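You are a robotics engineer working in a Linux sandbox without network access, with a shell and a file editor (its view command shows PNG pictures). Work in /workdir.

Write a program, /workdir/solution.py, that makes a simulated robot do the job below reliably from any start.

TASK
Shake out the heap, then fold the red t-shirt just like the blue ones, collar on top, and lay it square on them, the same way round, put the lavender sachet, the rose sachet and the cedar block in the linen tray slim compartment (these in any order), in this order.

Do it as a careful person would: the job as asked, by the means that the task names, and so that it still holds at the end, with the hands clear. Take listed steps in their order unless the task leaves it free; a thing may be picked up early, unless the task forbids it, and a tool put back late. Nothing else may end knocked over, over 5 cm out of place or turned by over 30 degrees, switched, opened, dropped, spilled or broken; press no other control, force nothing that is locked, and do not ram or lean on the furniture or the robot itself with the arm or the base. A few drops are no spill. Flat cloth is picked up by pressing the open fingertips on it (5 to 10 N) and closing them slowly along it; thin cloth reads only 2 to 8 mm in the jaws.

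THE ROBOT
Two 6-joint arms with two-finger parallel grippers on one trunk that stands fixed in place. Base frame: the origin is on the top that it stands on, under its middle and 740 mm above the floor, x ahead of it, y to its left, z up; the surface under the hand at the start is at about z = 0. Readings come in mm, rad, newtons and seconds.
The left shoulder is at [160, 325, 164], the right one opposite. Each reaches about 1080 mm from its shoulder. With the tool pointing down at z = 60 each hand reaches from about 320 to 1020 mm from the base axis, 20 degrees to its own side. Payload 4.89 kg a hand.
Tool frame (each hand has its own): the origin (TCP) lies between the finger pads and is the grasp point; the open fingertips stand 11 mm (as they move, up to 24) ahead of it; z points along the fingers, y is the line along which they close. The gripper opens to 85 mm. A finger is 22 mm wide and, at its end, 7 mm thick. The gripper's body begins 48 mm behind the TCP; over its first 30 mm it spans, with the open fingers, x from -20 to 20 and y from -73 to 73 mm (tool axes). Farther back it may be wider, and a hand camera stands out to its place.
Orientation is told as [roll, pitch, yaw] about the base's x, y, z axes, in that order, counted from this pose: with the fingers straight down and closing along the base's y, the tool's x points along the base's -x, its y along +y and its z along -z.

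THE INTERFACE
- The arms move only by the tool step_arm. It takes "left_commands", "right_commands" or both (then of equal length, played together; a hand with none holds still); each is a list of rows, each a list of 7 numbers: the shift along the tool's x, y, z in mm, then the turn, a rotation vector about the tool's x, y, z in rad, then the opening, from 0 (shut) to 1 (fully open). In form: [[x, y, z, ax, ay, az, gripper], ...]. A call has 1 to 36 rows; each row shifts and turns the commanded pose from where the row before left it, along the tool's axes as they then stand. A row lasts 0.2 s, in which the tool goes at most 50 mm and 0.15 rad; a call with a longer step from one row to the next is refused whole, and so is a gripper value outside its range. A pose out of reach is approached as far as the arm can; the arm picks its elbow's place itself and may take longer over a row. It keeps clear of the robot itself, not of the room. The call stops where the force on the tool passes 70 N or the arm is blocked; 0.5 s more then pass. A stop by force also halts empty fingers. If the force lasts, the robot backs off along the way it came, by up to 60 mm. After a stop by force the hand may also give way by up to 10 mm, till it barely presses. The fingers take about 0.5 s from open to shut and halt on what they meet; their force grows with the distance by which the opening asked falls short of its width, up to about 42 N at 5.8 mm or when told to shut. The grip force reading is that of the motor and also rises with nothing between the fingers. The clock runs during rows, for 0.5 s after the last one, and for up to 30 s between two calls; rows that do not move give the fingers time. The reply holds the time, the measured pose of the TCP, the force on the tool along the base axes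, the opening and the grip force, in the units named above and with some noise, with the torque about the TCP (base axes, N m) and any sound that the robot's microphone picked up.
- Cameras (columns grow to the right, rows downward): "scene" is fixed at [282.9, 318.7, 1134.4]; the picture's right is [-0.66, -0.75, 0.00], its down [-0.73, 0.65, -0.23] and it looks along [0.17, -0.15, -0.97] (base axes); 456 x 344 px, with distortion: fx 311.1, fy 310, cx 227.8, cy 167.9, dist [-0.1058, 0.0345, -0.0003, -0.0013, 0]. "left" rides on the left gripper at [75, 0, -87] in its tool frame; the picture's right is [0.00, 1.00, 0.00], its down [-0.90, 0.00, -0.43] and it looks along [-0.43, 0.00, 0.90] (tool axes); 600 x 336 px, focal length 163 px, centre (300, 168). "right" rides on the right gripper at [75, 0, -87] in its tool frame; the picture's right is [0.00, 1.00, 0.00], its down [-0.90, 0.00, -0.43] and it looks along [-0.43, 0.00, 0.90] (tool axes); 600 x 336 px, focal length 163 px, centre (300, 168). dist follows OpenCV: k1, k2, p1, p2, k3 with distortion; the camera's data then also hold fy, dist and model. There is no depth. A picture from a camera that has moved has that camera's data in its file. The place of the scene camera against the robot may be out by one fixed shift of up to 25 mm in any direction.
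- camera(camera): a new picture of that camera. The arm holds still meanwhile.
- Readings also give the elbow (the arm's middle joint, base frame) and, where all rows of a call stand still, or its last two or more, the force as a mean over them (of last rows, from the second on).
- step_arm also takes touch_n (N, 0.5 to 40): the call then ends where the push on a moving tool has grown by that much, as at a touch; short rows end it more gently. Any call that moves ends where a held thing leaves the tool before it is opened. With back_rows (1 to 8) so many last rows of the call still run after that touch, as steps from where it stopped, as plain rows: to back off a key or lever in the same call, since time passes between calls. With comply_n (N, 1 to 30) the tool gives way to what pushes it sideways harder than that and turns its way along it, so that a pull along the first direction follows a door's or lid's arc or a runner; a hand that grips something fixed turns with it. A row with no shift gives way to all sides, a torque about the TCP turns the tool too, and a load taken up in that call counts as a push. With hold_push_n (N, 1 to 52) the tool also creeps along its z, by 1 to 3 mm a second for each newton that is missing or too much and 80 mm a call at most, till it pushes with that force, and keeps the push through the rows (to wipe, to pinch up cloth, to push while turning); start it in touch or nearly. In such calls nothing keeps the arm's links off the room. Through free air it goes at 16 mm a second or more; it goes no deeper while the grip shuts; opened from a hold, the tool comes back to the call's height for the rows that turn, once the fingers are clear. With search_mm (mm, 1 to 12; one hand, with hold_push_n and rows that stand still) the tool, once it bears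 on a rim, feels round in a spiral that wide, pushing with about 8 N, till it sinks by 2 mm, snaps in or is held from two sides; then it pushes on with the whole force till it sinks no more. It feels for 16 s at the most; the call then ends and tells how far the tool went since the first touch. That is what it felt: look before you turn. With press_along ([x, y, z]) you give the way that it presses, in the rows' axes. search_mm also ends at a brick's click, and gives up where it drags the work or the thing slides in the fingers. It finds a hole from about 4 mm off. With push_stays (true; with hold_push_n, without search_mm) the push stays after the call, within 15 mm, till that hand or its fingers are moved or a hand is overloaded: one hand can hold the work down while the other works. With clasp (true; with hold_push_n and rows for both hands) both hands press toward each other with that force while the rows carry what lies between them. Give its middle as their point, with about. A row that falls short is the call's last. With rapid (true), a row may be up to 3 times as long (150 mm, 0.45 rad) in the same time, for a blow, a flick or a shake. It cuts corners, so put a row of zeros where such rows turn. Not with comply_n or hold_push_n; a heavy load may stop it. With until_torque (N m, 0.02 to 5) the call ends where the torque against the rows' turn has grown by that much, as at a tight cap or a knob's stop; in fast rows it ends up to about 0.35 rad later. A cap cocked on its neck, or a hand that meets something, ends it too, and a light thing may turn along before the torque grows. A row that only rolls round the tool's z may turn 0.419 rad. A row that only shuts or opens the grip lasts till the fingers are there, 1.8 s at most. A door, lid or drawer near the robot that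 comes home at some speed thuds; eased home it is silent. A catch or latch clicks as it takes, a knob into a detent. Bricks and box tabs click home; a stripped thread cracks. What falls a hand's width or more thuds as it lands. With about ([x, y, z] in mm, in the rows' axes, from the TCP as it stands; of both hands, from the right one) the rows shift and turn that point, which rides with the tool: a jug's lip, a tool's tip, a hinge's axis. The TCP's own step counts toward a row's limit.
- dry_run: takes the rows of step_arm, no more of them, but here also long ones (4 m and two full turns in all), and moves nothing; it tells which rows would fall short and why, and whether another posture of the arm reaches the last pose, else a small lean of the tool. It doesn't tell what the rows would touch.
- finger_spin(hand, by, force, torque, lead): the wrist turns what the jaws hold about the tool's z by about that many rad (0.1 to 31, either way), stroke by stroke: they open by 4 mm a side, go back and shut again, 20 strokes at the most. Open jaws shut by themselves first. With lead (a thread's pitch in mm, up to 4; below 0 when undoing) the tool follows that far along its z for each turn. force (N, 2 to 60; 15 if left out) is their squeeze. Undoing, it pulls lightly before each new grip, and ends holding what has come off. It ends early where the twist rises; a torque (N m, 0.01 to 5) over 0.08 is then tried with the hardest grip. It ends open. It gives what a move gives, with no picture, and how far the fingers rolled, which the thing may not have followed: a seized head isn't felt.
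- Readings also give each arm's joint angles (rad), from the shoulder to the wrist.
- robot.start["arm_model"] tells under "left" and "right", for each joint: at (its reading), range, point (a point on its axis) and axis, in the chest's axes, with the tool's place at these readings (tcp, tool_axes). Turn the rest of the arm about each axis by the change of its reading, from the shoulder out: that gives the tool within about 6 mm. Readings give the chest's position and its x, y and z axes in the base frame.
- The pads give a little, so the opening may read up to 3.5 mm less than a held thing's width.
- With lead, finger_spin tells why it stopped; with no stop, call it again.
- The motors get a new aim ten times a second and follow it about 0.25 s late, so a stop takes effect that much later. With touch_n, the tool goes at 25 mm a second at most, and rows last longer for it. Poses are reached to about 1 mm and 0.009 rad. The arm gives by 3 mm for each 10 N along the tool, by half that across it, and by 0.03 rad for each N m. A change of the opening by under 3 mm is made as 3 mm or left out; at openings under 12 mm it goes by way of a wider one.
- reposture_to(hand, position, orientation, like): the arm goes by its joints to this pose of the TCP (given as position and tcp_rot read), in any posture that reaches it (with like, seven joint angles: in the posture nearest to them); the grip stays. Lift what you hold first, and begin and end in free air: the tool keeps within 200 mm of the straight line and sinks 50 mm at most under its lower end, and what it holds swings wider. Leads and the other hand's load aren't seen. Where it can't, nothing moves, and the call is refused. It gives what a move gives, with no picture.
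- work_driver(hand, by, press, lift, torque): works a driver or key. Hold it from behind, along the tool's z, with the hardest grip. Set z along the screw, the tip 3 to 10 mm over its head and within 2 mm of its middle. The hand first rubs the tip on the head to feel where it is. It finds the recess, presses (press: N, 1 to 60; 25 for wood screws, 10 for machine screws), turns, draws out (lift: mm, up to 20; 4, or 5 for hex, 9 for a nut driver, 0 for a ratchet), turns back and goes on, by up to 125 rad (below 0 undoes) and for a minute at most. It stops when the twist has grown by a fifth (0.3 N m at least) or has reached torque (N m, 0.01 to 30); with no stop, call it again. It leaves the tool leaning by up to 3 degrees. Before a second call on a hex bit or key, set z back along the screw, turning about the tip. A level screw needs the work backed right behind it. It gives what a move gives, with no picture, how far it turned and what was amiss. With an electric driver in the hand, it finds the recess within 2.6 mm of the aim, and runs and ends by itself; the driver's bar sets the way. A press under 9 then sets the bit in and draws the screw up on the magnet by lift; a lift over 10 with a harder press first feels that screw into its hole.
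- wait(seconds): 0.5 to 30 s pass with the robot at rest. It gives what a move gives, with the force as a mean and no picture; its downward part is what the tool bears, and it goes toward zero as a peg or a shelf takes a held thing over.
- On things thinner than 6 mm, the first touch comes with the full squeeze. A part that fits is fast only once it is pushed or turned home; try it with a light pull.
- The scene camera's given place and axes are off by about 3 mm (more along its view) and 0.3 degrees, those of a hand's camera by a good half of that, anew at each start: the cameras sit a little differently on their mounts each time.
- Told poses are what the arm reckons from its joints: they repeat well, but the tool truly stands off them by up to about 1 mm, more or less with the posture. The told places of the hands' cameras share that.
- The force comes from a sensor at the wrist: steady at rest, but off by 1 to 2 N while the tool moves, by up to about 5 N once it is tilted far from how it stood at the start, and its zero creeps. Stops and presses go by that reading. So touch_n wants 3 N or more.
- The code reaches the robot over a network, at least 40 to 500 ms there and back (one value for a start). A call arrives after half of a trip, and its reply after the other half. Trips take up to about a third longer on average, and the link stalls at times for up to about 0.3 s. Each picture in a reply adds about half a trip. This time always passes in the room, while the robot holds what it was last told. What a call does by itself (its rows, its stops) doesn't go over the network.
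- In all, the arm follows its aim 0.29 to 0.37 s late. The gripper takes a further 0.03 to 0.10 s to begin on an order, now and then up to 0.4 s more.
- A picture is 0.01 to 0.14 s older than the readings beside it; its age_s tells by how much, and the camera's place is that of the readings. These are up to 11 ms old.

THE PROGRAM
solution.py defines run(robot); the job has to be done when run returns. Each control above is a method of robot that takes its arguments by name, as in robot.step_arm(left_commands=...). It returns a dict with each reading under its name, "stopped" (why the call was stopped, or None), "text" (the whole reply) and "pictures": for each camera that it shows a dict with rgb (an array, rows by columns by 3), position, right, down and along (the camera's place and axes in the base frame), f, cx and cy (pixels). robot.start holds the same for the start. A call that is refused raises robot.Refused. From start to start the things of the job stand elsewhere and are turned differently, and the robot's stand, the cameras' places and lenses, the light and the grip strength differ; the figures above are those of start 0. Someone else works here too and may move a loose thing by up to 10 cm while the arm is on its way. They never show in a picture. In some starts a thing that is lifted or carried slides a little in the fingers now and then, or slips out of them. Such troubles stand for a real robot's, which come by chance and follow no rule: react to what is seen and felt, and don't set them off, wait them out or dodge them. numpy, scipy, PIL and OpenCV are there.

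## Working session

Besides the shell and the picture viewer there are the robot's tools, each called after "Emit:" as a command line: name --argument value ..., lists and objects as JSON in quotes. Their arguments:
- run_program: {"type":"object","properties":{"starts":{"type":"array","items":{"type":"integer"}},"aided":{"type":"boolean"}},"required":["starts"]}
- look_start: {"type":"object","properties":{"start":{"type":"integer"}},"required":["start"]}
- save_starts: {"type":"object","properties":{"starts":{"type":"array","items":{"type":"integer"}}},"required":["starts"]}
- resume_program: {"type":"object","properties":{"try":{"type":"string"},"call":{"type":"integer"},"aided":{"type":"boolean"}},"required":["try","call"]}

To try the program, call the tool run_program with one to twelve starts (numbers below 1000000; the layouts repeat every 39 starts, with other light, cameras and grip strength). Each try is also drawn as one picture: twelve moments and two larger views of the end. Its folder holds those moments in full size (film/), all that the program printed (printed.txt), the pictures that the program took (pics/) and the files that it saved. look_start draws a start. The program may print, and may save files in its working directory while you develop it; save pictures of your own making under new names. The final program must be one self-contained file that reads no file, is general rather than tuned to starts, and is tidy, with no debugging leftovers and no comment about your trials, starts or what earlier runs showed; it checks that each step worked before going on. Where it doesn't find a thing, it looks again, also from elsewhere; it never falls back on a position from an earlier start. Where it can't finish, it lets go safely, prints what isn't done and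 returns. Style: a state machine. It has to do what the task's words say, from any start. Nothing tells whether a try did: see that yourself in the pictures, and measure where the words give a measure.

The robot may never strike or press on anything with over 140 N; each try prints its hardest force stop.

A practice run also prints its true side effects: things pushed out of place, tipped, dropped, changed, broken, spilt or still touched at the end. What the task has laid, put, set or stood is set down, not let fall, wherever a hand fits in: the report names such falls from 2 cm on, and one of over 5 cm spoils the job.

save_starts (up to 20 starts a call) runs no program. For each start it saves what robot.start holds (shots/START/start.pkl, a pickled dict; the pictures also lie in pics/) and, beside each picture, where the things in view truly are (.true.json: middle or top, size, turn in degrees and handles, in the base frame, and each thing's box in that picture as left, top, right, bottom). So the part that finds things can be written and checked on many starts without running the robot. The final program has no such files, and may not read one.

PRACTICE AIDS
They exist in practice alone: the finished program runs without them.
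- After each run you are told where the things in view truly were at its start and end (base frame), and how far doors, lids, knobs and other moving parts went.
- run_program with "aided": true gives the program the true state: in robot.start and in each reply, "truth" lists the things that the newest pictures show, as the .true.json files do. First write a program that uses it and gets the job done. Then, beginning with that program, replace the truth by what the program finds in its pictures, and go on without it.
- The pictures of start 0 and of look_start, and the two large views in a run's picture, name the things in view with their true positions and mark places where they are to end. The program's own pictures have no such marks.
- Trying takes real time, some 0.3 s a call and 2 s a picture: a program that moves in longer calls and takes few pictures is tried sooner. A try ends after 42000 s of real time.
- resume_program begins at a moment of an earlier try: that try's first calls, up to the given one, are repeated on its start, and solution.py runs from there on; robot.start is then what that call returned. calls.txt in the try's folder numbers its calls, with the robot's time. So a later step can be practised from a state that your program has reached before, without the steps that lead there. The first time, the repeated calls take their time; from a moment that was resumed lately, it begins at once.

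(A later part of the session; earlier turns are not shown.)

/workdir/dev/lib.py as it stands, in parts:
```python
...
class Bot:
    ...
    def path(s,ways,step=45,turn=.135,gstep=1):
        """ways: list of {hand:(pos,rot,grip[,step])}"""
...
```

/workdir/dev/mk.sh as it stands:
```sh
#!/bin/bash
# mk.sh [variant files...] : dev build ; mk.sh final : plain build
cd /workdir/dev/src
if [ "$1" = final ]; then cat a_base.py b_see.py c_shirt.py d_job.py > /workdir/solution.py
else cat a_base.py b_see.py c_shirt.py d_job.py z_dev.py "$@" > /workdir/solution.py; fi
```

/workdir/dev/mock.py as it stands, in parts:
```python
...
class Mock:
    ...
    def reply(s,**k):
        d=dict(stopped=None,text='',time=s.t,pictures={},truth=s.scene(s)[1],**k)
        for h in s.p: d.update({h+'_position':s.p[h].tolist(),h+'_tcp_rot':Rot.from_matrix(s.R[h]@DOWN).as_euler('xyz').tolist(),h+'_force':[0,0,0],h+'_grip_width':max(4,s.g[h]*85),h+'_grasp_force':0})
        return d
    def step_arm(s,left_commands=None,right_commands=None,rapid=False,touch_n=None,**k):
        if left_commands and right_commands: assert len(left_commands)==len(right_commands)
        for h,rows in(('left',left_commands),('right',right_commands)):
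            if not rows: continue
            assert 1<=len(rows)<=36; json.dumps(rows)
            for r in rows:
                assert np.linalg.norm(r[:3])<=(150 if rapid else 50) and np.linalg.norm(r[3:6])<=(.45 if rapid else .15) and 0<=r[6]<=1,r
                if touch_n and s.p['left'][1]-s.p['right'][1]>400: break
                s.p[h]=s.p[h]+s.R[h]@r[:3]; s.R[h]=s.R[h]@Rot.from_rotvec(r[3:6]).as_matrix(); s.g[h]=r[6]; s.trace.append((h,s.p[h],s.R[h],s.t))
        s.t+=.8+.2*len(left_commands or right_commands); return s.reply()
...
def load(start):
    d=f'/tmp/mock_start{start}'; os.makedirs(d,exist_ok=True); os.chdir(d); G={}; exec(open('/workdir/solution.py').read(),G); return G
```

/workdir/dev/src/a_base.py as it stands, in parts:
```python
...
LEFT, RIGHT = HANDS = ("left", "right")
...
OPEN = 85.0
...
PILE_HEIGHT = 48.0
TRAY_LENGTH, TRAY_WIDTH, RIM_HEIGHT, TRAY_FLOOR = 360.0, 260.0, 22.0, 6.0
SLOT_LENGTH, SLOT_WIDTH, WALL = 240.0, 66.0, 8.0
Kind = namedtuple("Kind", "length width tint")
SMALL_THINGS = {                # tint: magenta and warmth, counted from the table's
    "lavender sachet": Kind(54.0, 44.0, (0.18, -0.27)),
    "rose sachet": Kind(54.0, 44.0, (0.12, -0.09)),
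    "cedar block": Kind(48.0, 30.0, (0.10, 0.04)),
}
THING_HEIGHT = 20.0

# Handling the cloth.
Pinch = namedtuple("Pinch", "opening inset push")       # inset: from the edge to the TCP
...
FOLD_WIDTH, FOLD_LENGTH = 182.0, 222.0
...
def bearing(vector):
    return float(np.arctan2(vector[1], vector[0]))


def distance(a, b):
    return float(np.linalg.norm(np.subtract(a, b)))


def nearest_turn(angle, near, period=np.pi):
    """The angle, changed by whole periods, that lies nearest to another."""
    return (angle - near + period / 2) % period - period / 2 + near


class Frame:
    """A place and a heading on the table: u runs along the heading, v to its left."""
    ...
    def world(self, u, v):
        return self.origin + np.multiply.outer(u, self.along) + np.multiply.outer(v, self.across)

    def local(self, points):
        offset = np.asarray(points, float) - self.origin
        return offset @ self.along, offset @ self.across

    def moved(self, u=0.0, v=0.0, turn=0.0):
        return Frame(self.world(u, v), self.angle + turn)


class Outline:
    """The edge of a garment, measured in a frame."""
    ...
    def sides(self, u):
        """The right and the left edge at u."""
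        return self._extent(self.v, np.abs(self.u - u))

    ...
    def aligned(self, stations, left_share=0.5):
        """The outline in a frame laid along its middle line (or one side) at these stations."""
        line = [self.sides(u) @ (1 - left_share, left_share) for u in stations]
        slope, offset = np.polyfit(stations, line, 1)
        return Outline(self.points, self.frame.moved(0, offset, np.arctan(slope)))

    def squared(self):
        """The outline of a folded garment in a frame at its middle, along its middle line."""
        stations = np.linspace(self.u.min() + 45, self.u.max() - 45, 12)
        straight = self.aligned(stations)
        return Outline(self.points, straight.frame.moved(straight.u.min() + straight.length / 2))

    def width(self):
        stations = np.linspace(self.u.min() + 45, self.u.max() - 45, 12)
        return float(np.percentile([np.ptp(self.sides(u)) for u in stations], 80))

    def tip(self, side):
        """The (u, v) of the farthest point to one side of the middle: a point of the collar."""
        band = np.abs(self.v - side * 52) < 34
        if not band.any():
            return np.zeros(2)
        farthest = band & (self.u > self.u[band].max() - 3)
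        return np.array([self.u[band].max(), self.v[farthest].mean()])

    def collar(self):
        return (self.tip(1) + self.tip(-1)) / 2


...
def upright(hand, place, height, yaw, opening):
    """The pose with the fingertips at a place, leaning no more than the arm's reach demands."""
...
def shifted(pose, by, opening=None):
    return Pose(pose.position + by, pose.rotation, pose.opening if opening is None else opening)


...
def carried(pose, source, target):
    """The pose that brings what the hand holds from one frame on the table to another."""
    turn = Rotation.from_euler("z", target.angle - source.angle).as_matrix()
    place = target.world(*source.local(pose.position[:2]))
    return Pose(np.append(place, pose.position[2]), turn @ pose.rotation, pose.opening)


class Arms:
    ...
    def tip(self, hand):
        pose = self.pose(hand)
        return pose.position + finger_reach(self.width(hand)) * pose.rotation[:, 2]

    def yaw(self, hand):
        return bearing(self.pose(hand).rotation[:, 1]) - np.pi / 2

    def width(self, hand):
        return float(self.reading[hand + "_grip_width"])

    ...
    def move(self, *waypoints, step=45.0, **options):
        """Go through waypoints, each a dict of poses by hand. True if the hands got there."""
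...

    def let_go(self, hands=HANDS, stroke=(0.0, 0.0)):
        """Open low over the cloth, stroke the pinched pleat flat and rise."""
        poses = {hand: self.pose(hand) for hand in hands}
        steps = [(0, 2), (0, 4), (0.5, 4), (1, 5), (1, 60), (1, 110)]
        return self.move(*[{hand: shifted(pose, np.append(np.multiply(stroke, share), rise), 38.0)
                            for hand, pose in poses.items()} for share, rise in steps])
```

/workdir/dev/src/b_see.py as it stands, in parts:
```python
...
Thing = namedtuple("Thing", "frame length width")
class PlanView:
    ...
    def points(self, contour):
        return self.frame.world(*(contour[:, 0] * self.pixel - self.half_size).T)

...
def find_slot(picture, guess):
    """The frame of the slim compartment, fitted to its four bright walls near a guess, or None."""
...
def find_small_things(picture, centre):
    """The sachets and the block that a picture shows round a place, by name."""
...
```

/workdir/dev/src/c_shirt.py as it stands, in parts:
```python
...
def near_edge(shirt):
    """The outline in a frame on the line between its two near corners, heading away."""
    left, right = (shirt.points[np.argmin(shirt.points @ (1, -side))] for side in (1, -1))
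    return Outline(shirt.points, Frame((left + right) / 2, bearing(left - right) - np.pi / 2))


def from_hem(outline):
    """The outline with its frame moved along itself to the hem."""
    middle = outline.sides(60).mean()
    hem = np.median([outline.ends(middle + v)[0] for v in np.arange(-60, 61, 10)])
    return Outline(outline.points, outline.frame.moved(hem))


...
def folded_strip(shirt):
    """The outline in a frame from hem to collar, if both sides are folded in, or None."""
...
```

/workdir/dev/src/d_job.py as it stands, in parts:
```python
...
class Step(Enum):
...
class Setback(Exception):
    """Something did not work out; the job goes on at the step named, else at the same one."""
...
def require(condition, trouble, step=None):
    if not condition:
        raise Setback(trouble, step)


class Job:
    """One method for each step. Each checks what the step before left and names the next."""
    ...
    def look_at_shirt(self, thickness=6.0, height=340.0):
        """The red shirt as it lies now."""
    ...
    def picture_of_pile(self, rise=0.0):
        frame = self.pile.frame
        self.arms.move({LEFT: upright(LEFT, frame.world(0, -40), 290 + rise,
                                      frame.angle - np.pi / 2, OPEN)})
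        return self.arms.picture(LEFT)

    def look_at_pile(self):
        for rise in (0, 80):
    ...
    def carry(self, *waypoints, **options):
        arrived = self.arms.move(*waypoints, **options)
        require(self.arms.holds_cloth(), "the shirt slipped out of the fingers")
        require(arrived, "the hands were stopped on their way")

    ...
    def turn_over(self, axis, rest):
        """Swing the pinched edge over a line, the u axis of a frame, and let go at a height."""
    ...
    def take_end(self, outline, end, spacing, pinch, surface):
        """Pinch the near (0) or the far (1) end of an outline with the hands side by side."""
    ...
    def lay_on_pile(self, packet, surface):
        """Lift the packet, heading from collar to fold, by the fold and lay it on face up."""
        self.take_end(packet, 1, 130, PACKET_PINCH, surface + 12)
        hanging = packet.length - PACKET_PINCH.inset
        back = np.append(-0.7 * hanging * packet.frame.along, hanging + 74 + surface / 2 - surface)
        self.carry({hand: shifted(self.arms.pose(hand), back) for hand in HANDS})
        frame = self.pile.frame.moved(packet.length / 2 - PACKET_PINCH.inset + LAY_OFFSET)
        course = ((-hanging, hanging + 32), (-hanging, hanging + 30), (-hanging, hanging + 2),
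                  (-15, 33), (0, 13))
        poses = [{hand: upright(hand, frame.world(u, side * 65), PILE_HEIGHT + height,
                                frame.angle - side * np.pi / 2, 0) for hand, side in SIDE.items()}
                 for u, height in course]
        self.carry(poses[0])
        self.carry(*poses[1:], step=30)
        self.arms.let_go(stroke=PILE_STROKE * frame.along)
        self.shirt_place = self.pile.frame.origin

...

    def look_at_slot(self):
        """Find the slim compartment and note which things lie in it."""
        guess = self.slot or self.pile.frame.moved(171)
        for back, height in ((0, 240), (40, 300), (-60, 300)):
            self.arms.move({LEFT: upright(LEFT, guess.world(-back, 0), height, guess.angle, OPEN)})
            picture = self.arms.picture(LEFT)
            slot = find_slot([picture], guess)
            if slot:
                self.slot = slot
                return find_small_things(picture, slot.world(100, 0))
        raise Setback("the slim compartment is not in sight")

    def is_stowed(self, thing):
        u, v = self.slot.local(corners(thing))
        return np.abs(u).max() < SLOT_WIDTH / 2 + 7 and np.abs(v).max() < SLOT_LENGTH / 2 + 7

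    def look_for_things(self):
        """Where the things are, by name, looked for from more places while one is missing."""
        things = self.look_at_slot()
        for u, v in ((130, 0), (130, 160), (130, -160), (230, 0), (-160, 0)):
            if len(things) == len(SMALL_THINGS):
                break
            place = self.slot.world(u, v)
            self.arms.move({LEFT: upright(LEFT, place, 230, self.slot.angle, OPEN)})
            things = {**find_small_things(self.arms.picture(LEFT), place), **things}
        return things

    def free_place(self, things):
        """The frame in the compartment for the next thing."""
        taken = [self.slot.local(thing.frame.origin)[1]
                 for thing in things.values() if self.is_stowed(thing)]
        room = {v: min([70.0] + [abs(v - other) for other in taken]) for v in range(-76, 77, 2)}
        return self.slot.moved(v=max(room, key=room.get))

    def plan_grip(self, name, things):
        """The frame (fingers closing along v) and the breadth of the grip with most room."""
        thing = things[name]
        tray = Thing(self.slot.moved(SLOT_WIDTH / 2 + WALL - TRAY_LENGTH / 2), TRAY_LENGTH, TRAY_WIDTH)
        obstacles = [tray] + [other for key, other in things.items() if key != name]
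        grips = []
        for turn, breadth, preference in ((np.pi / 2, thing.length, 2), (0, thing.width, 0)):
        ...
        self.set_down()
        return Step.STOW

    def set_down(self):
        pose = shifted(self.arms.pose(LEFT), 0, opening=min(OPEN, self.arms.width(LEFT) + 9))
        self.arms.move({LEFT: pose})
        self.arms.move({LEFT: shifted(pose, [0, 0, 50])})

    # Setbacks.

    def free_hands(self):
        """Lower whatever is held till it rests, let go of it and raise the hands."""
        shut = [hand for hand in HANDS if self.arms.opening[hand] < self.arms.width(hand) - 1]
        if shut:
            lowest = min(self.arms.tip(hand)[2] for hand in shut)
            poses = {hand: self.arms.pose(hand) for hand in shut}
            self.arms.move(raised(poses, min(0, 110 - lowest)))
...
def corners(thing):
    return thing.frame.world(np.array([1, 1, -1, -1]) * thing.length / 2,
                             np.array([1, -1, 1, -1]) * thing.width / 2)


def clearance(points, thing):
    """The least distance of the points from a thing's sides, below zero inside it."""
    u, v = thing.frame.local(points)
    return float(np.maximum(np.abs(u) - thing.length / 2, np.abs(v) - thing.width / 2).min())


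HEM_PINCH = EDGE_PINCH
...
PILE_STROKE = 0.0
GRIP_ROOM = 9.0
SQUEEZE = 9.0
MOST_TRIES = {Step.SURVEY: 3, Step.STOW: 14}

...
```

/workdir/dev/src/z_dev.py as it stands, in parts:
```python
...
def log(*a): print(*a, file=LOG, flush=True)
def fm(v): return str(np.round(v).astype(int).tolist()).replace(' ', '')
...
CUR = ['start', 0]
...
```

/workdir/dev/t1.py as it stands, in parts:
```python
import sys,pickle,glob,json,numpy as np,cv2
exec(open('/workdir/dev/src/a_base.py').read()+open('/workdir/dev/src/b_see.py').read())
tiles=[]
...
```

```bash
cd /workdir && python3 - <<'EOF'
p='dev/src/a_base.py'; s=open(p).read()
s=s.replace('''Kind = namedtuple("Kind", "length width tint")
SMALL_THINGS = {                # tint: magenta and warmth, counted from the table's
    "lavender sachet": Kind(54.0, 44.0, (0.18, -0.27)),
    "rose sachet": Kind(54.0, 44.0, (0.12, -0.09)),
    "cedar block": Kind(48.0, 30.0, (0.10, 0.04)),
}
THING_HEIGHT = 20.0
''','''Kind = namedtuple("Kind", "length width tint berth")
SMALL_THINGS = {    # tint: magenta and warmth against the table; berth: place along the slot
    "lavender sachet": Kind(54.0, 44.0, (0.18, -0.27), -71.0),
    "rose sachet": Kind(54.0, 44.0, (0.12, -0.09), 71.0),
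    "cedar block": Kind(48.0, 30.0, (0.10, 0.04), 0.0),
}
THING_HEIGHT = 20.0
GRIP_ROOM, GRIP_HEIGHT, CARRY_RISE = 9.0, 4.0, 34.0
''')
s=s.replace("steps = [(0, 2), (0, 4), (0.5, 4), (1, 5), (1, 60), (1, 110)]","steps = [(0, 2), (0, 4), (0.5, 4), (1, 5), (1, 40), (1, 80)]")
open(p,'w').write(s)
p='dev/src/d_job.py'; s=open(p).read()
s=s.replace('''        frame = self.pile.frame
        self.arms.move({LEFT: upright(LEFT, frame.world(0, -40), 290 + rise,
                                      frame.angle - np.pi / 2, OPEN)})
        return self.arms.picture(LEFT)
''','''        frame = self.pile.frame
        place = frame.world(0, -40)
        self.arms.move({LEFT: upright(LEFT, place, 290 + rise, frame.angle - np.pi / 2, OPEN),
                        RIGHT: upright(RIGHT, (500, min(-250, place[1] - 420)), 290, np.pi / 2, OPEN)})
        return self.arms.picture(LEFT)
''')
a=s.index('    def look_at_slot'); b=s.index('    # Setbacks.')
s=s[:a]+'''    def look_at_slot(self):
        """Find the slim compartment. Gives the things that show in and near it."""
        guess = self.slot or self.pile.frame.moved(171)
        for back, height in ((0, 240), (40, 300), (-40, 300)):
            self.arms.move({LEFT: upright(LEFT, guess.world(-back, 0), height, guess.angle, OPEN)})
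            picture = self.arms.picture(LEFT)
            slot = find_slot(picture, guess)
            if slot:
                self.slot = slot
                return find_small_things(picture, slot.world(100, 0))
        raise Setback("the slim compartment is not in sight")

    def look_for_things(self):
        """Where the things are, by name, looked for from more places while one is missing."""
        things = self.look_at_slot()
        for u, v in ((130, 0), (130, 160), (130, -160), (230, 0), (-160, 0)):
            if len(things) == len(SMALL_THINGS):
                break
            place = self.slot.world(u, v)
            self.arms.move({LEFT: upright(LEFT, place, 230, self.slot.angle, OPEN)})
            things = {**find_small_things(self.arms.picture(LEFT), place), **things}
        return things

    def is_stowed(self, thing):
        u, v = self.slot.local(corners(thing))
        return np.abs(u).max() < SLOT_WIDTH / 2 + 7 and np.abs(v).max() < SLOT_LENGTH / 2 + 7

    def berth(self, name, things):
        """The free place in the compartment that is nearest to the thing's own, as a frame."""
        taken = [self.slot.local(thing.frame.origin)[1]
                 for thing in things.values() if self.is_stowed(thing)]

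        def merit(v):
            room = min([66.0] + [abs(v - other) for other in taken])
            return room - 0.01 * abs(v - SMALL_THINGS[name].berth)

        return self.slot.moved(v=max(range(-78, 79), key=merit))

    def plan_grip(self, name, things):
        """The frame (fingers closing along v) and the breadth of the grip with most room."""
        thing = things[name]
        tray = Thing(self.slot.moved(SLOT_WIDTH / 2 + WALL - TRAY_LENGTH / 2), TRAY_LENGTH, TRAY_WIDTH)
        obstacles = [tray] + [other for key, other in things.items() if key != name]
        grips = []
        for turn, breadth, preference in ((np.pi / 2, thing.length, 3), (0, thing.width, 0)):
            frame = Frame(thing.frame.origin, nearest_turn(thing.frame.angle + turn, self.slot.angle))
            fingers = np.array([frame.world(u, side * (breadth / 2 + GRIP_ROOM + v))
                                for u in (-11, 0, 11) for v in (0, 9) for side in (1, -1)])
            room = min(clearance(fingers, obstacle) for obstacle in obstacles)
            grips.append((min(room, 5) + preference, frame, breadth))
        return max(grips, key=lambda grip: grip[0])[1:]

    def pick(self, name, things):
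        """Grip a thing once it is seen to lie under the hand. Gives the grip's frame and breadth."""
        frame, breadth = self.plan_grip(name, things)
        require(self.arms.move({LEFT: upright(LEFT, frame.origin, 70, frame.angle, OPEN)}),
                f"the hand did not get above the {name}")
        seen = find_small_things(self.arms.picture(LEFT), frame.origin)
        require(name in seen and distance(seen[name].frame.origin, frame.origin) < 25,
                f"the {name} is not where it was")
        frame, breadth = self.plan_grip(name, {**things, **seen})
        pose = upright(LEFT, frame.origin, GRIP_HEIGHT, frame.angle, breadth)
        require(self.arms.move({LEFT: shifted(pose, [0, 0, 26], breadth + 2 * GRIP_ROOM)}),
                f"the {name} is out of reach")
        require(self.arms.move({LEFT: shifted(pose, 0, breadth + 2 * GRIP_ROOM)}, touch_n=6),
                "a finger came down on something")
        self.arms.move({LEFT: shifted(pose, 0, breadth - 12)})
        require(self.holds_thing(breadth), f"the fingers missed the {name}")
        return frame, breadth

    def holds_thing(self, breadth):
        return abs(self.arms.width(LEFT) - breadth) < 7

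    def lower_into(self, grip, frame, berth, breadth):
        """Carry the held thing to its berth and lower it. True once it stands on the floor there."""
        over = shifted(grip, [0, 0, CARRY_RISE])
        for u, v in ((0, 0), (6, 0), (-6, 0), (0, 6), (0, -6), (12, 0), (-12, 0)):
            goal = carried(grip, frame, berth.moved(u, v))
            arrived = self.arms.move({LEFT: over}, {LEFT: shifted(goal, [0, 0, CARRY_RISE])})
            require(self.holds_thing(breadth), "the thing slipped out of the fingers")
            require(arrived, "the hand was stopped on its way")
            over = self.arms.pose(LEFT)
            self.arms.move({LEFT: shifted(goal, [0, 0, TRAY_FLOOR - 4])}, touch_n=4)
            if self.arms.pose(LEFT).position[2] < goal.position[2] + TRAY_FLOOR + 8:
                return True
        self.arms.move({LEFT: over}, {LEFT: shifted(grip, [0, 0, CARRY_RISE])})
        return False

    def stow(self):
        things = self.look_for_things()
        self.things_left = [name for name in SMALL_THINGS
                            if name not in things or not self.is_stowed(things[name])]
        if not self.things_left:
            return Step.DONE
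        in_sight = [name for name in self.things_left if name in things]
        require(in_sight, f"the {self.things_left[0]} is not in sight")
        name = min(in_sight, key=lambda name: distance(things[name].frame.origin, self.slot.origin))
        frame, breadth = self.pick(name, things)
        require(self.lower_into(self.arms.pose(LEFT), frame, self.berth(name, things), breadth),
                f"the {name} does not go into the compartment")
        opened = shifted(self.arms.pose(LEFT), 0, self.arms.width(LEFT) + 8)
        self.arms.move({LEFT: opened})
        self.arms.move({LEFT: shifted(opened, [0, 0, 50])})
        return Step.STOW

'''+s[b:]
s=s.replace("GRIP_ROOM = 9.0\nSQUEEZE = 9.0\n","")
open(p,'w').write(s)
EOF
cat > dev/src/x_r3.py <<'EOF'
VAR = {
 0: dict(heap='A', half='hem', st=30, hs=40, hc=24),
 1: dict(heap='A', half='hem', st=0, hs=0, hc=24),
 2: dict(heap='B', half='hem', st=30, hs=0, hc=30),
 3: dict(heap='C', half='hem', st=0, hs=40, hc=30),
 4: dict(heap='A', half='collar', st=30, hs=40, hc=24),
 5: dict(heap='B', half='collar', st=0, hs=40, hc=18),
 6: dict(heap='C', half='hem', st=30, hs=40, hc=18),
 7: dict(heap='A', half='hem', st=0, hs=40, hc=30),
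 8: dict(heap='B', half='hem', st=45, hs=40, hc=24),
 9: dict(heap='D', half='collar', st=30, hs=0, hc=24),
 10: dict(heap='D', half='hem', st=0, hs=40, hc=24),
 11: dict(heap='A', half='hem', st=45, hs=0, hc=18),
}[SID % 39]
log(VAR)
HEAP_PINCH, HEAP_TURN = {'A': (Pinch(34, 33, 7), 0), 'B': (Pinch(34, 27, 7), 0), 'C': (Pinch(44, 15, 7), np.pi / 2), 'D': (Pinch(30, 9, 7), 0)}[VAR['heap']]
STROKE, HEM_STRETCH, HEM_CORNER = VAR['st'], VAR['hs'], VAR['hc']
if SID % 39 in (0, 6, 8): PILE_STROKE = 25.0
MOST_TRIES = {Step.SHAKE_OUT: 2, Step.SPREAD: 2, Step.STOW: 6, Step.FOLD_RIGHT: 3, Step.FOLD_LEFT: 2, Step.FOLD_HEM: 2, Step.STACK: 2, Step.SQUARE_UP: 2}
def desc(o, us): return 'ang %.1f' % np.degrees(o.frame.angle) + ' o' + fm(o.frame.origin) + ' tips' + fm([o.tip(1), o.tip(-1)]) + ' sides' + fm([o.sides(u) for u in us])
def lenient(name, alt, us, first_strict=False):
    f = globals()[name]; n = [0]
    def g(*a):
        o = f(*a); n[0] += 1; p = o or alt(*a); log('  ', name, o is not None, desc(p, us), 'len %.0f' % p.length)
        return o if first_strict and n[0] == 1 else p
    globals()[name] = g
def _flat(shirt):
    body = near_edge(shirt).aligned(np.arange(50, 221, 10)); waist, collar = body.frame.world(70, 0), body.frame.world(*body.collar())
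    return from_hem(Outline(shirt.points, Frame(waist, bearing(collar - waist))))
US = (15, 40, 120, 220, 290, 350, 380)
lenient('flat_shirt', _flat, US, True)
lenient('half_folded', lambda s: from_hem(near_edge(s).aligned(np.arange(50, 341, 10), 0)), US)
lenient('folded_strip', lambda s: from_hem(near_edge(s).aligned(np.arange(30, 351, 10))), US)
lenient('folded_packet', lambda s, a: Outline(s.points, Frame(s.points.mean(axis=0), a)).squared(), (-95, -60, 0, 60, 95))
if VAR['half'] == 'collar':
    PACKET_ANGLE = 0.0
    def fold_hem(self):
        strip = folded_strip(self.look_at_shirt(thickness=8))
        self.take_end(strip, 1, 140, HEM_PINCH, 5.0)
        line = strip.collar()[0] - FOLD_LENGTH + 16
        self.turn_over(strip.frame.moved(line, turn=np.pi / 2), rest=22)
        self.shirt_place = strip.frame.world(line - FOLD_LENGTH / 2, 0)
        return Step.STACK
    Job.fold_hem = fold_hem
_init = Job.__init__
def init(self, robot): _init(self, robot); self.times_relaid = 1
Job.__init__ = init
GUARD = 7500
EOF
cat > dev/m6.py <<'EOF'
import sys;sys.path.insert(0,'/workdir/dev');from mock import *
half=np.array([(0,160),(260,160),(250,200),(330,205),(375,150),(398,90),(418,50),(403,0)],float);flat=np.vstack([half,half[::-1]*[1,-1]])
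rect=lambda a,b,c,d:np.array([(a,c),(b,c),(b,d),(a,d)],float)
RED=(170,70,70)
for st in map(int,sys.argv[1:]):
    G=load(st);F=G['Frame'];CUR=G['CUR']
    def scene(m):
        T=m.T;t=T[0];k=CUR[0];pile=[q for q in T if q['name']=='folded blue t-shirt' and q['centre'][2]>30]
        P=F(pile[0]['centre'],np.radians(pile[0]['yaw']-90)) if pile else F((424,268),-.1)
        out=[(P.world(*np.array([(-110,-91),(-110,-45),(-99,-20),(-99,20),(-110,45),(-110,91),(110,91),(110,-91)]).T),38,(60,90,150))]
        yc=min(-140,P.world(np.array([-150,215]),-130)[:,1].min()-280);o=np.array([345,yc])
        oc=np.array(t['own_corners'])[2:,:2];Hh=F(oc.mean(0),G['bearing'](oc[1]-oc[0]))
        if k in('survey','shake_out'): p=Hh.world(*np.array([(-122,0),(-80,-70),(50,-85),(122,0),(90,50),(-70,60)]).T)
        elif k=='spread': p=rect(175,430,-156,156)+o
        elif k=='fold_right': p=flat+o
        elif k=='fold_left': p=np.vstack([half,[(418,-50),(398,-91),(0,-91)]])+o
        elif k=='fold_hem': p=np.array([(0,91),(398,91),(418,50),(403,0),(418,-50),(398,-91),(0,-91)])+o
        elif k=='stack': p=(rect(185,407,-91,91) if G['PACKET_ANGLE'] else rect(-20,202,-91,91))+o
        else: return out+[(P.world(*rect(-111,111,-91,91).T),60,RED)],T
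        return out+[(p,5,RED)],T
    m=Mock(st,scene);G['Job'].stow=lambda s:G['Step'].DONE;G['run'](m)
    Po=G['Pose'];sp=lambda q:G['reach_to_spare'](q[0],Po(q[1],q[2],0))
    w=min(m.trace,key=sp);lo=min(m.trace,key=lambda q:q[1][2]);txt=open('log.txt').read()
    print(st,round(m.t),round(sp(w)),w[0],w[1].round(),round(w[3]),'lowest',lo[1].round(),[l for l in txt.split('\n') if '!!' in l or 'False' in l])
EOF
sed -i "s/if touch_n and s.p\['left'\]\[1\]-s.p\['right'\]\[1\]>400: break/if touch_n and s.p['left'][1]-s.p['right'][1]>420: break/; s/h+'_grip_width':max(4,s.g\[h\]\*85)/h+'_grip_width':max(3,s.g[h]*85)/" dev/mock.py
dev/mk.sh x_r3.py && python3 dev/m6.py 0 1 2 3 4 5 6 7 8 9 10 11; cut -c1-150 /tmp/mock_start0/log.txt | grep -v "^       "
```

```text
0 123 -2 right [567. 314. 165.] 115 lowest [377. -66.  32.] []
1 120 21 left [692. -75. 317.] 104 lowest [259. -38.  32.] []
2 121 11 right [591. 281. 165.] 113 lowest [325. 117.  32.] []
3 124 -5 right [504. 474. 163.] 116 lowest [378. 218.  28.] []
4 122 -11 right [619. 314. 165.] 115 lowest [254. 143.  32.] []
5 122 0 right [606. 324. 165.] 114 lowest [ 760. -357.   32.] []
6 117 -26 right [709. 243. 165.] 110 lowest [353.  88.  30.] []
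7 121 -25 left [ 692. -155.  317.] 105 lowest [ 328. -160.   32.] []
8 121 -10 left [ 692. -129.  317.] 105 lowest [ 760. -414.   32.] []
9 120 41 right [565. 260. 165.] 113 lowest [533.  -8.  32.] []
10 120 -2 left [ 694. -112.  319.] 104 lowest [533. -44.  32.] []
11 121 21 left [692. -75. 317.] 104 lowest [255.  20.  32.] []
{'heap': 'A', 'half': 'hem', 'st': 30, 'hs': 40, 'hc': 24}
== survey
  t2.6 R0 n9  l[479,300,439] F[0,0,0] w85.0 g0 r[410,-100,439] F[0,0,0] w85.0 g0  
   pic 1 left 
   pic 2 right 
== shake_out
  t5.8 R0 n12  l[340,92,320] F[0,0,0] w85.0 g0 r[340,-128,320] F[0,0,0] w85.0 g0  
   pic 3 left 
   pic 4 right 
  t10.2 R0 n18  l[246,52,100] F[0,0,0] w34.0 g0 r[377,-66,100] F[0,0,0] w34.0 g0  
   pic 5 left 
   differs 0.01 seen 1.00
   pic 6 right 
   differs 0.01 seen 1.00
  t11.6 R0 n3  l[246,52,9] F[0,0,0] w34.0 g0 r[377,-66,9] F[0,0,0] w34.0 g0  
  t13.8 R0 n7 hold_push_n l[246,52,8] F[0,0,0] w3.0 g0 r[377,-66,8] F[0,0,0] w3.0 g0  
  t17.0 R0 n12  l[360,-52,476] F[0,0,0] w3.0 g0 r[360,-228,476] F[0,0,0] w3.0 g0  
  t18.8 R0 n5 touch_n l[360,140,476] F[0,0,0] w3.0 g0 r[360,-305,476] F[0,0,0] w3.0 g0  
  t20.6 R0 n5 rapid l[320,75,476] F[0,0,0] w3.0 g0 r[320,-355,476] F[0,0,0] w3.0 g0  
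  t24.6 R0 n16  l[760,75,8] F[0,0,0] w3.0 g0 r[760,-355,8] F[0,0,0] w3.0 g0  
  t26.6 R0 n6  l[790,75,90] F[0,0,0] w38.0 g0 r[790,-355,90] F[0,0,0] w38.0 g0  
== spread
  t29.8 R0 n12  l[570,-30,340] F[0,0,0] w85.0 g0 r[570,-250,340] F[0,0,0] w85.0 g0  
   pic 7 left 
   pic 8 right 
  t31.8 R0 n6  l[533,-8,100] F[0,0,0] w34.0 g0 r[533,-272,100] F[0,0,0] w34.0 g0  
   pic 9 left 
   differs 0.02 seen 1.00
   pic 10 right 
   differs 0.00 seen 1.00
  t33.2 R0 n3  l[533,-8,9] F[0,0,0] w34.0 g0 r[533,-272,9] F[0,0,0] w34.0 g0  
  t35.4 R0 n7 hold_push_n l[533,-8,8] F[0,0,0] w3.0 g0 r[533,-272,8] F[0,0,0] w3.0 g0  
  t38.6 R0 n12  l[360,-8,476] F[0,0,0] w3.0 g0 r[360,-272,476] F[0,0,0] w3.0 g0  
  t39.6 R0 n1 touch_n l[360,12,476] F[0,0,0] w3.0 g0 r[360,-292,476] F[0,0,0] w3.0 g0  
  t41.4 R0 n5 rapid l[320,5,476] F[0,0,0] w3.0 g0 r[320,-285,476] F[0,0,0] w3.0 g0  
  t47.6 R0 n27  l[360,5,8] F[0,0,0] w3.0 g0 r[360,-285,8] F[0,0,0] w3.0 g0  
  t49.6 R0 n6  l[330,5,90] F[0,0,0] w38.0 g0 r[330,-285,90] F[0,0,0] w38.0 g0  
== fold_right
  t52.0 R0 n8  l[570,-30,340] F[0,0,0] w85.0 g0 r[570,-250,340] F[0,0,0] w85.0 g0  
   pic 11 left 
   pic 12 right 
   flat_shirt True ang 0.0 o[344,-140] tips[[420,51],[420,-51]] sides[[-160,160],[-160,160],[-160,160],[-160,160],[-202,202],[-184,184],[-148,148]] le
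  t56.4 R0 n18  l[382,-287,100] F[0,0,0] w34.0 g0 r[696,-307,100] F[0,0,0] w34.0 g0  
   pic 13 left 
   differs 0.02 seen 1.00
   pic 14 right 
   differs 0.02 seen 1.00
  t57.8 R0 n3  l[382,-287,9] F[0,0,0] w34.0 g0 r[696,-307,9] F[0,0,0] w34.0 g0  
  t60.0 R0 n7 hold_push_n l[382,-287,8] F[0,0,0] w3.0 g0 r[696,-307,8] F[0,0,0] w3.0 g0  
  t62.2 R0 n7  l[382,-203,14] F[0,0,0] w3.0 g0 r[696,-183,14] F[0,0,0] w3.0 g0  
  t64.2 R0 n6  l[382,-173,96] F[0,0,0] w38.0 g0 r[696,-153,96] F[0,0,0] w38.0 g0  
== fold_left
  t68.2 R0 n16  l[541,-30,340] F[0,0,0] w85.0 g0 r[541,-250,340] F[0,0,0] w85.0 g0  
   pic 15 left 
   pic 16 right 
   half_folded True ang 0.0 o[345,-232] tips[[418,42],[0,0]] sides[[0,252],[0,252],[0,252],[0,252],[0,294],[0,276],[0,234]] len 420
  t72.8 R1 n19  l[383,7,100] F[0,0,0] w34.0 g0 r[695,31,100] F[0,0,0] w34.0 g0  
   pic 17 left 
   differs 0.02 seen 1.00
   pic 18 right 
   differs 0.01 seen 1.00
  t74.2 R1 n3  l[383,7,9] F[0,0,0] w34.0 g0 r[695,31,9] F[0,0,0] w34.0 g0  
  t76.4 R1 n7 hold_push_n l[383,7,8] F[0,0,0] w3.0 g0 r[695,31,8] F[0,0,0] w3.0 g0  
  t78.8 R1 n8  l[383,-83,14] F[0,0,0] w3.0 g0 r[695,-107,14] F[0,0,0] w3.0 g0  
  t80.8 R1 n6  l[383,-113,96] F[0,0,0] w38.0 g0 r[695,-137,96] F[0,0,0] w38.0 g0  
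== fold_hem
  t84.6 R1 n15  l[543,10,340] F[0,0,0] w85.0 g0 r[543,-210,340] F[0,0,0] w85.0 g0  
   pic 19 left 
   pic 20 right 
   folded_strip True ang 0.0 o[345,-139] tips[[416,45],[416,-48]] sides[[-91,91],[-91,91],[-91,91],[-91,91],[-91,91],[-91,91],[-91,91]] len 418
  t86.8 R1 n7  l[356,-71,105] F[0,0,0] w34.0 g0 r[358,-207,105] F[0,0,0] w34.0 g0  
   pic 21 left 
   differs 0.02 seen 1.00
   pic 22 right 
   differs 0.02 seen 1.00
  t88.2 R1 n3  l[356,-71,14] F[0,0,0] w34.0 g0 r[358,-207,14] F[0,0,0] w34.0 g0  
  t90.4 R1 n7 hold_push_n l[356,-71,13] F[0,0,0] w3.0 g0 r[358,-207,13] F[0,0,0] w3.0 g0  
  t93.6 R1 n12  l[686,-71,28] F[0,0,0] w3.0 g0 r[684,-207,28] F[0,0,0] w3.0 g0  
  t95.6 R1 n6  l[716,-71,110] F[0,0,0] w38.0 g0 r[714,-207,110] F[0,0,0] w38.0 g0  
== stack
  t98.6 R1 n11  l[449,304,290] F[0,0,0] w85.0 g0 r[500,-250,290] F[0,0,0] w85.0 g0  
   pic 23 left 
  t101.2 R1 n9  l[620,-29,240] F[0,0,0] w85.0 g0 r[620,-249,240] F[0,0,0] w85.0 g0  
   pic 24 left 
   pic 25 right 
   folded_packet True ang 180.0 o[640,-140] tips[[110,52],[108,-52]] sides[[-93,93],[-93,93],[-93,93],[-93,93],[-93,93]] len 220
  t102.8 R1 n4  l[551,-75,112] F[0,0,0] w48.0 g0 r[549,-205,112] F[0,0,0] w48.0 g0  
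   pic 26 left 
   differs 0.00 seen 1.00
   pic 27 right 
   differs 0.02 seen 1.00
  t104.2 R1 n3  l[551,-75,21] F[0,0,0] w48.0 g0 r[549,-205,21] F[0,0,0] w48.0 g0  
  t106.4 R1 n7 hold_push_n l[551,-75,18] F[0,0,0] w3.0 g0 r[549,-205,18] F[0,0,0] w3.0 g0  
  t108.6 R1 n7  l[692,-75,293] F[0,0,0] w3.0 g0 r[690,-205,293] F[0,0,0] w3.0 g0  
  t112.2 R1 n14  l[312,372,281] F[0,0,0] w3.0 g0 r[351,248,281] F[0,0,0] w3.0 g0  
  t115.4 R1 n12  l[505,431,61] F[0,0,0] w3.0 g0 r[543,307,61] F[0,0,0] w3.0 g0  
  t117.4 R1 n6  l[528,438,143] F[0,0,0] w38.0 g0 r[567,314,143] F[0,0,0] w38.0 g0  
== square_up
  t120.8 R1 n13  l[449,304,310] F[0,0,0] w85.0 g0 r[500,-250,290] F[0,0,0] w85.0 g0  
   pic 28 left 
   folded_packet True ang 16.1 o[438,342] tips[[113,52],[113,-52]] sides[[-91,91],[-91,91],[-91,91],[-92,92],[-92,90]] len 226
   overhang [0,2,2,0] size 226 184 pile 224 183 turn -1.1
== stow
  t121.8 R1 n1  l[449,304,310] F[0,0,0] w85.0 g0 r[500,-250,290] F[0,0,0] w85.0 g0  
  t122.8 R1 n1  l[449,304,310] F[0,0,0] w85.0 g0 r[500,-250,290] F[0,0,0] w85.0 g0  
end
```

```bash
cd /workdir && python3 - <<'EOF'
p='dev/src/a_base.py'; s=open(p).read()
a=s.index('    def let_go')
s=s[:a]+'''    def displaced(self, hands, by, opening):
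        """The poses with the fingertips moved by so much."""
        tips = {hand: self.tip(hand) + by for hand in hands}
        return {hand: upright(hand, tip[:2], tip[2], self.yaw(hand), opening)
                for hand, tip in tips.items()}

    def let_go(self, hands=HANDS, stroke=(0.0, 0.0)):
        """Open low over the cloth, stroke the pinched pleat flat and rise."""
        poses = {hand: self.pose(hand) for hand in hands}
        low = [{hand: shifted(pose, np.append(np.multiply(stroke, share), rise), 38.0)
                for hand, pose in poses.items()} for share, rise in ((0, 2), (0, 4), (0.5, 4), (1, 5))]
        return self.move(*low, self.displaced(hands, np.append(stroke, 80), 38.0))
'''
open(p,'w').write(s)
p='dev/src/d_job.py'; s=open(p).read()
s=s.replace('''        back = np.append(-0.7 * hanging * packet.frame.along, hanging + 74 + surface / 2 - surface)
        self.carry({hand: shifted(self.arms.pose(hand), back) for hand in HANDS})
''','''        rise = PILE_HEIGHT + hanging + 32 - self.arms.tip(LEFT)[2]
        self.carry(self.arms.displaced(HANDS, np.append(-0.7 * hanging * packet.frame.along, rise), 0))
''')
open(p,'w').write(s)
EOF
dev/mk.sh x_r3.py && python3 dev/m6.py 0 1 2 3 4 5 6 7 8 9 10 11
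```

```text
0 123 10 right [566. 313. 163.] 115 lowest [377. -66.  32.] []
1 120 26 left [692. -75. 305.] 104 lowest [259. -38.  32.] []
2 121 11 right [591. 281. 163.] 113 lowest [325. 117.  32.] []
3 124 9 right [504. 474.  88.] 116 lowest [378. 218.  28.] []
4 122 7 right [619. 314.  90.] 115 lowest [254. 143.  32.] []
5 122 11 right [605. 324. 163.] 114 lowest [ 760. -357.   32.] []
6 117 -8 right [709. 243.  90.] 110 lowest [353.  88.  30.] []
7 121 14 left [ 690. -153.  305.] 105 lowest [ 328. -160.   32.] []
8 121 19 left [ 691. -128.  305.] 105 lowest [ 760. -414.   32.] []
9 120 42 right [565. 260. 163.] 113 lowest [533.  -8.  32.] []
10 120 15 left [ 693. -112.  307.] 104 lowest [533. -44.  32.] []
11 121 26 left [692. -75. 305.] 104 lowest [255.  20.  32.] []
```

```bash
cd /workdir && python3 - <<'EOF'
p='dev/src/a_base.py'; s=open(p).read()
a=s.index('        poses = {hand: self.pose(hand) for hand in hands}\n        low')
s=s[:a]+'''        return self.move(*[self.displaced(hands, np.append(np.multiply(stroke, share), rise), 38.0)
                           for share, rise in ((0, 3), (0, 5), (0.5, 5), (1, 6), (1, 80))])
'''
open(p,'w').write(s)
EOF
dev/mk.sh x_r3.py && python3 dev/m6.py 3 6
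```

```text
3 124 8 right [504. 474.  88.] 116 lowest [378. 218.  28.] []
6 117 8 right [707. 241. 163.] 110 lowest [353.  88.  30.] []
```

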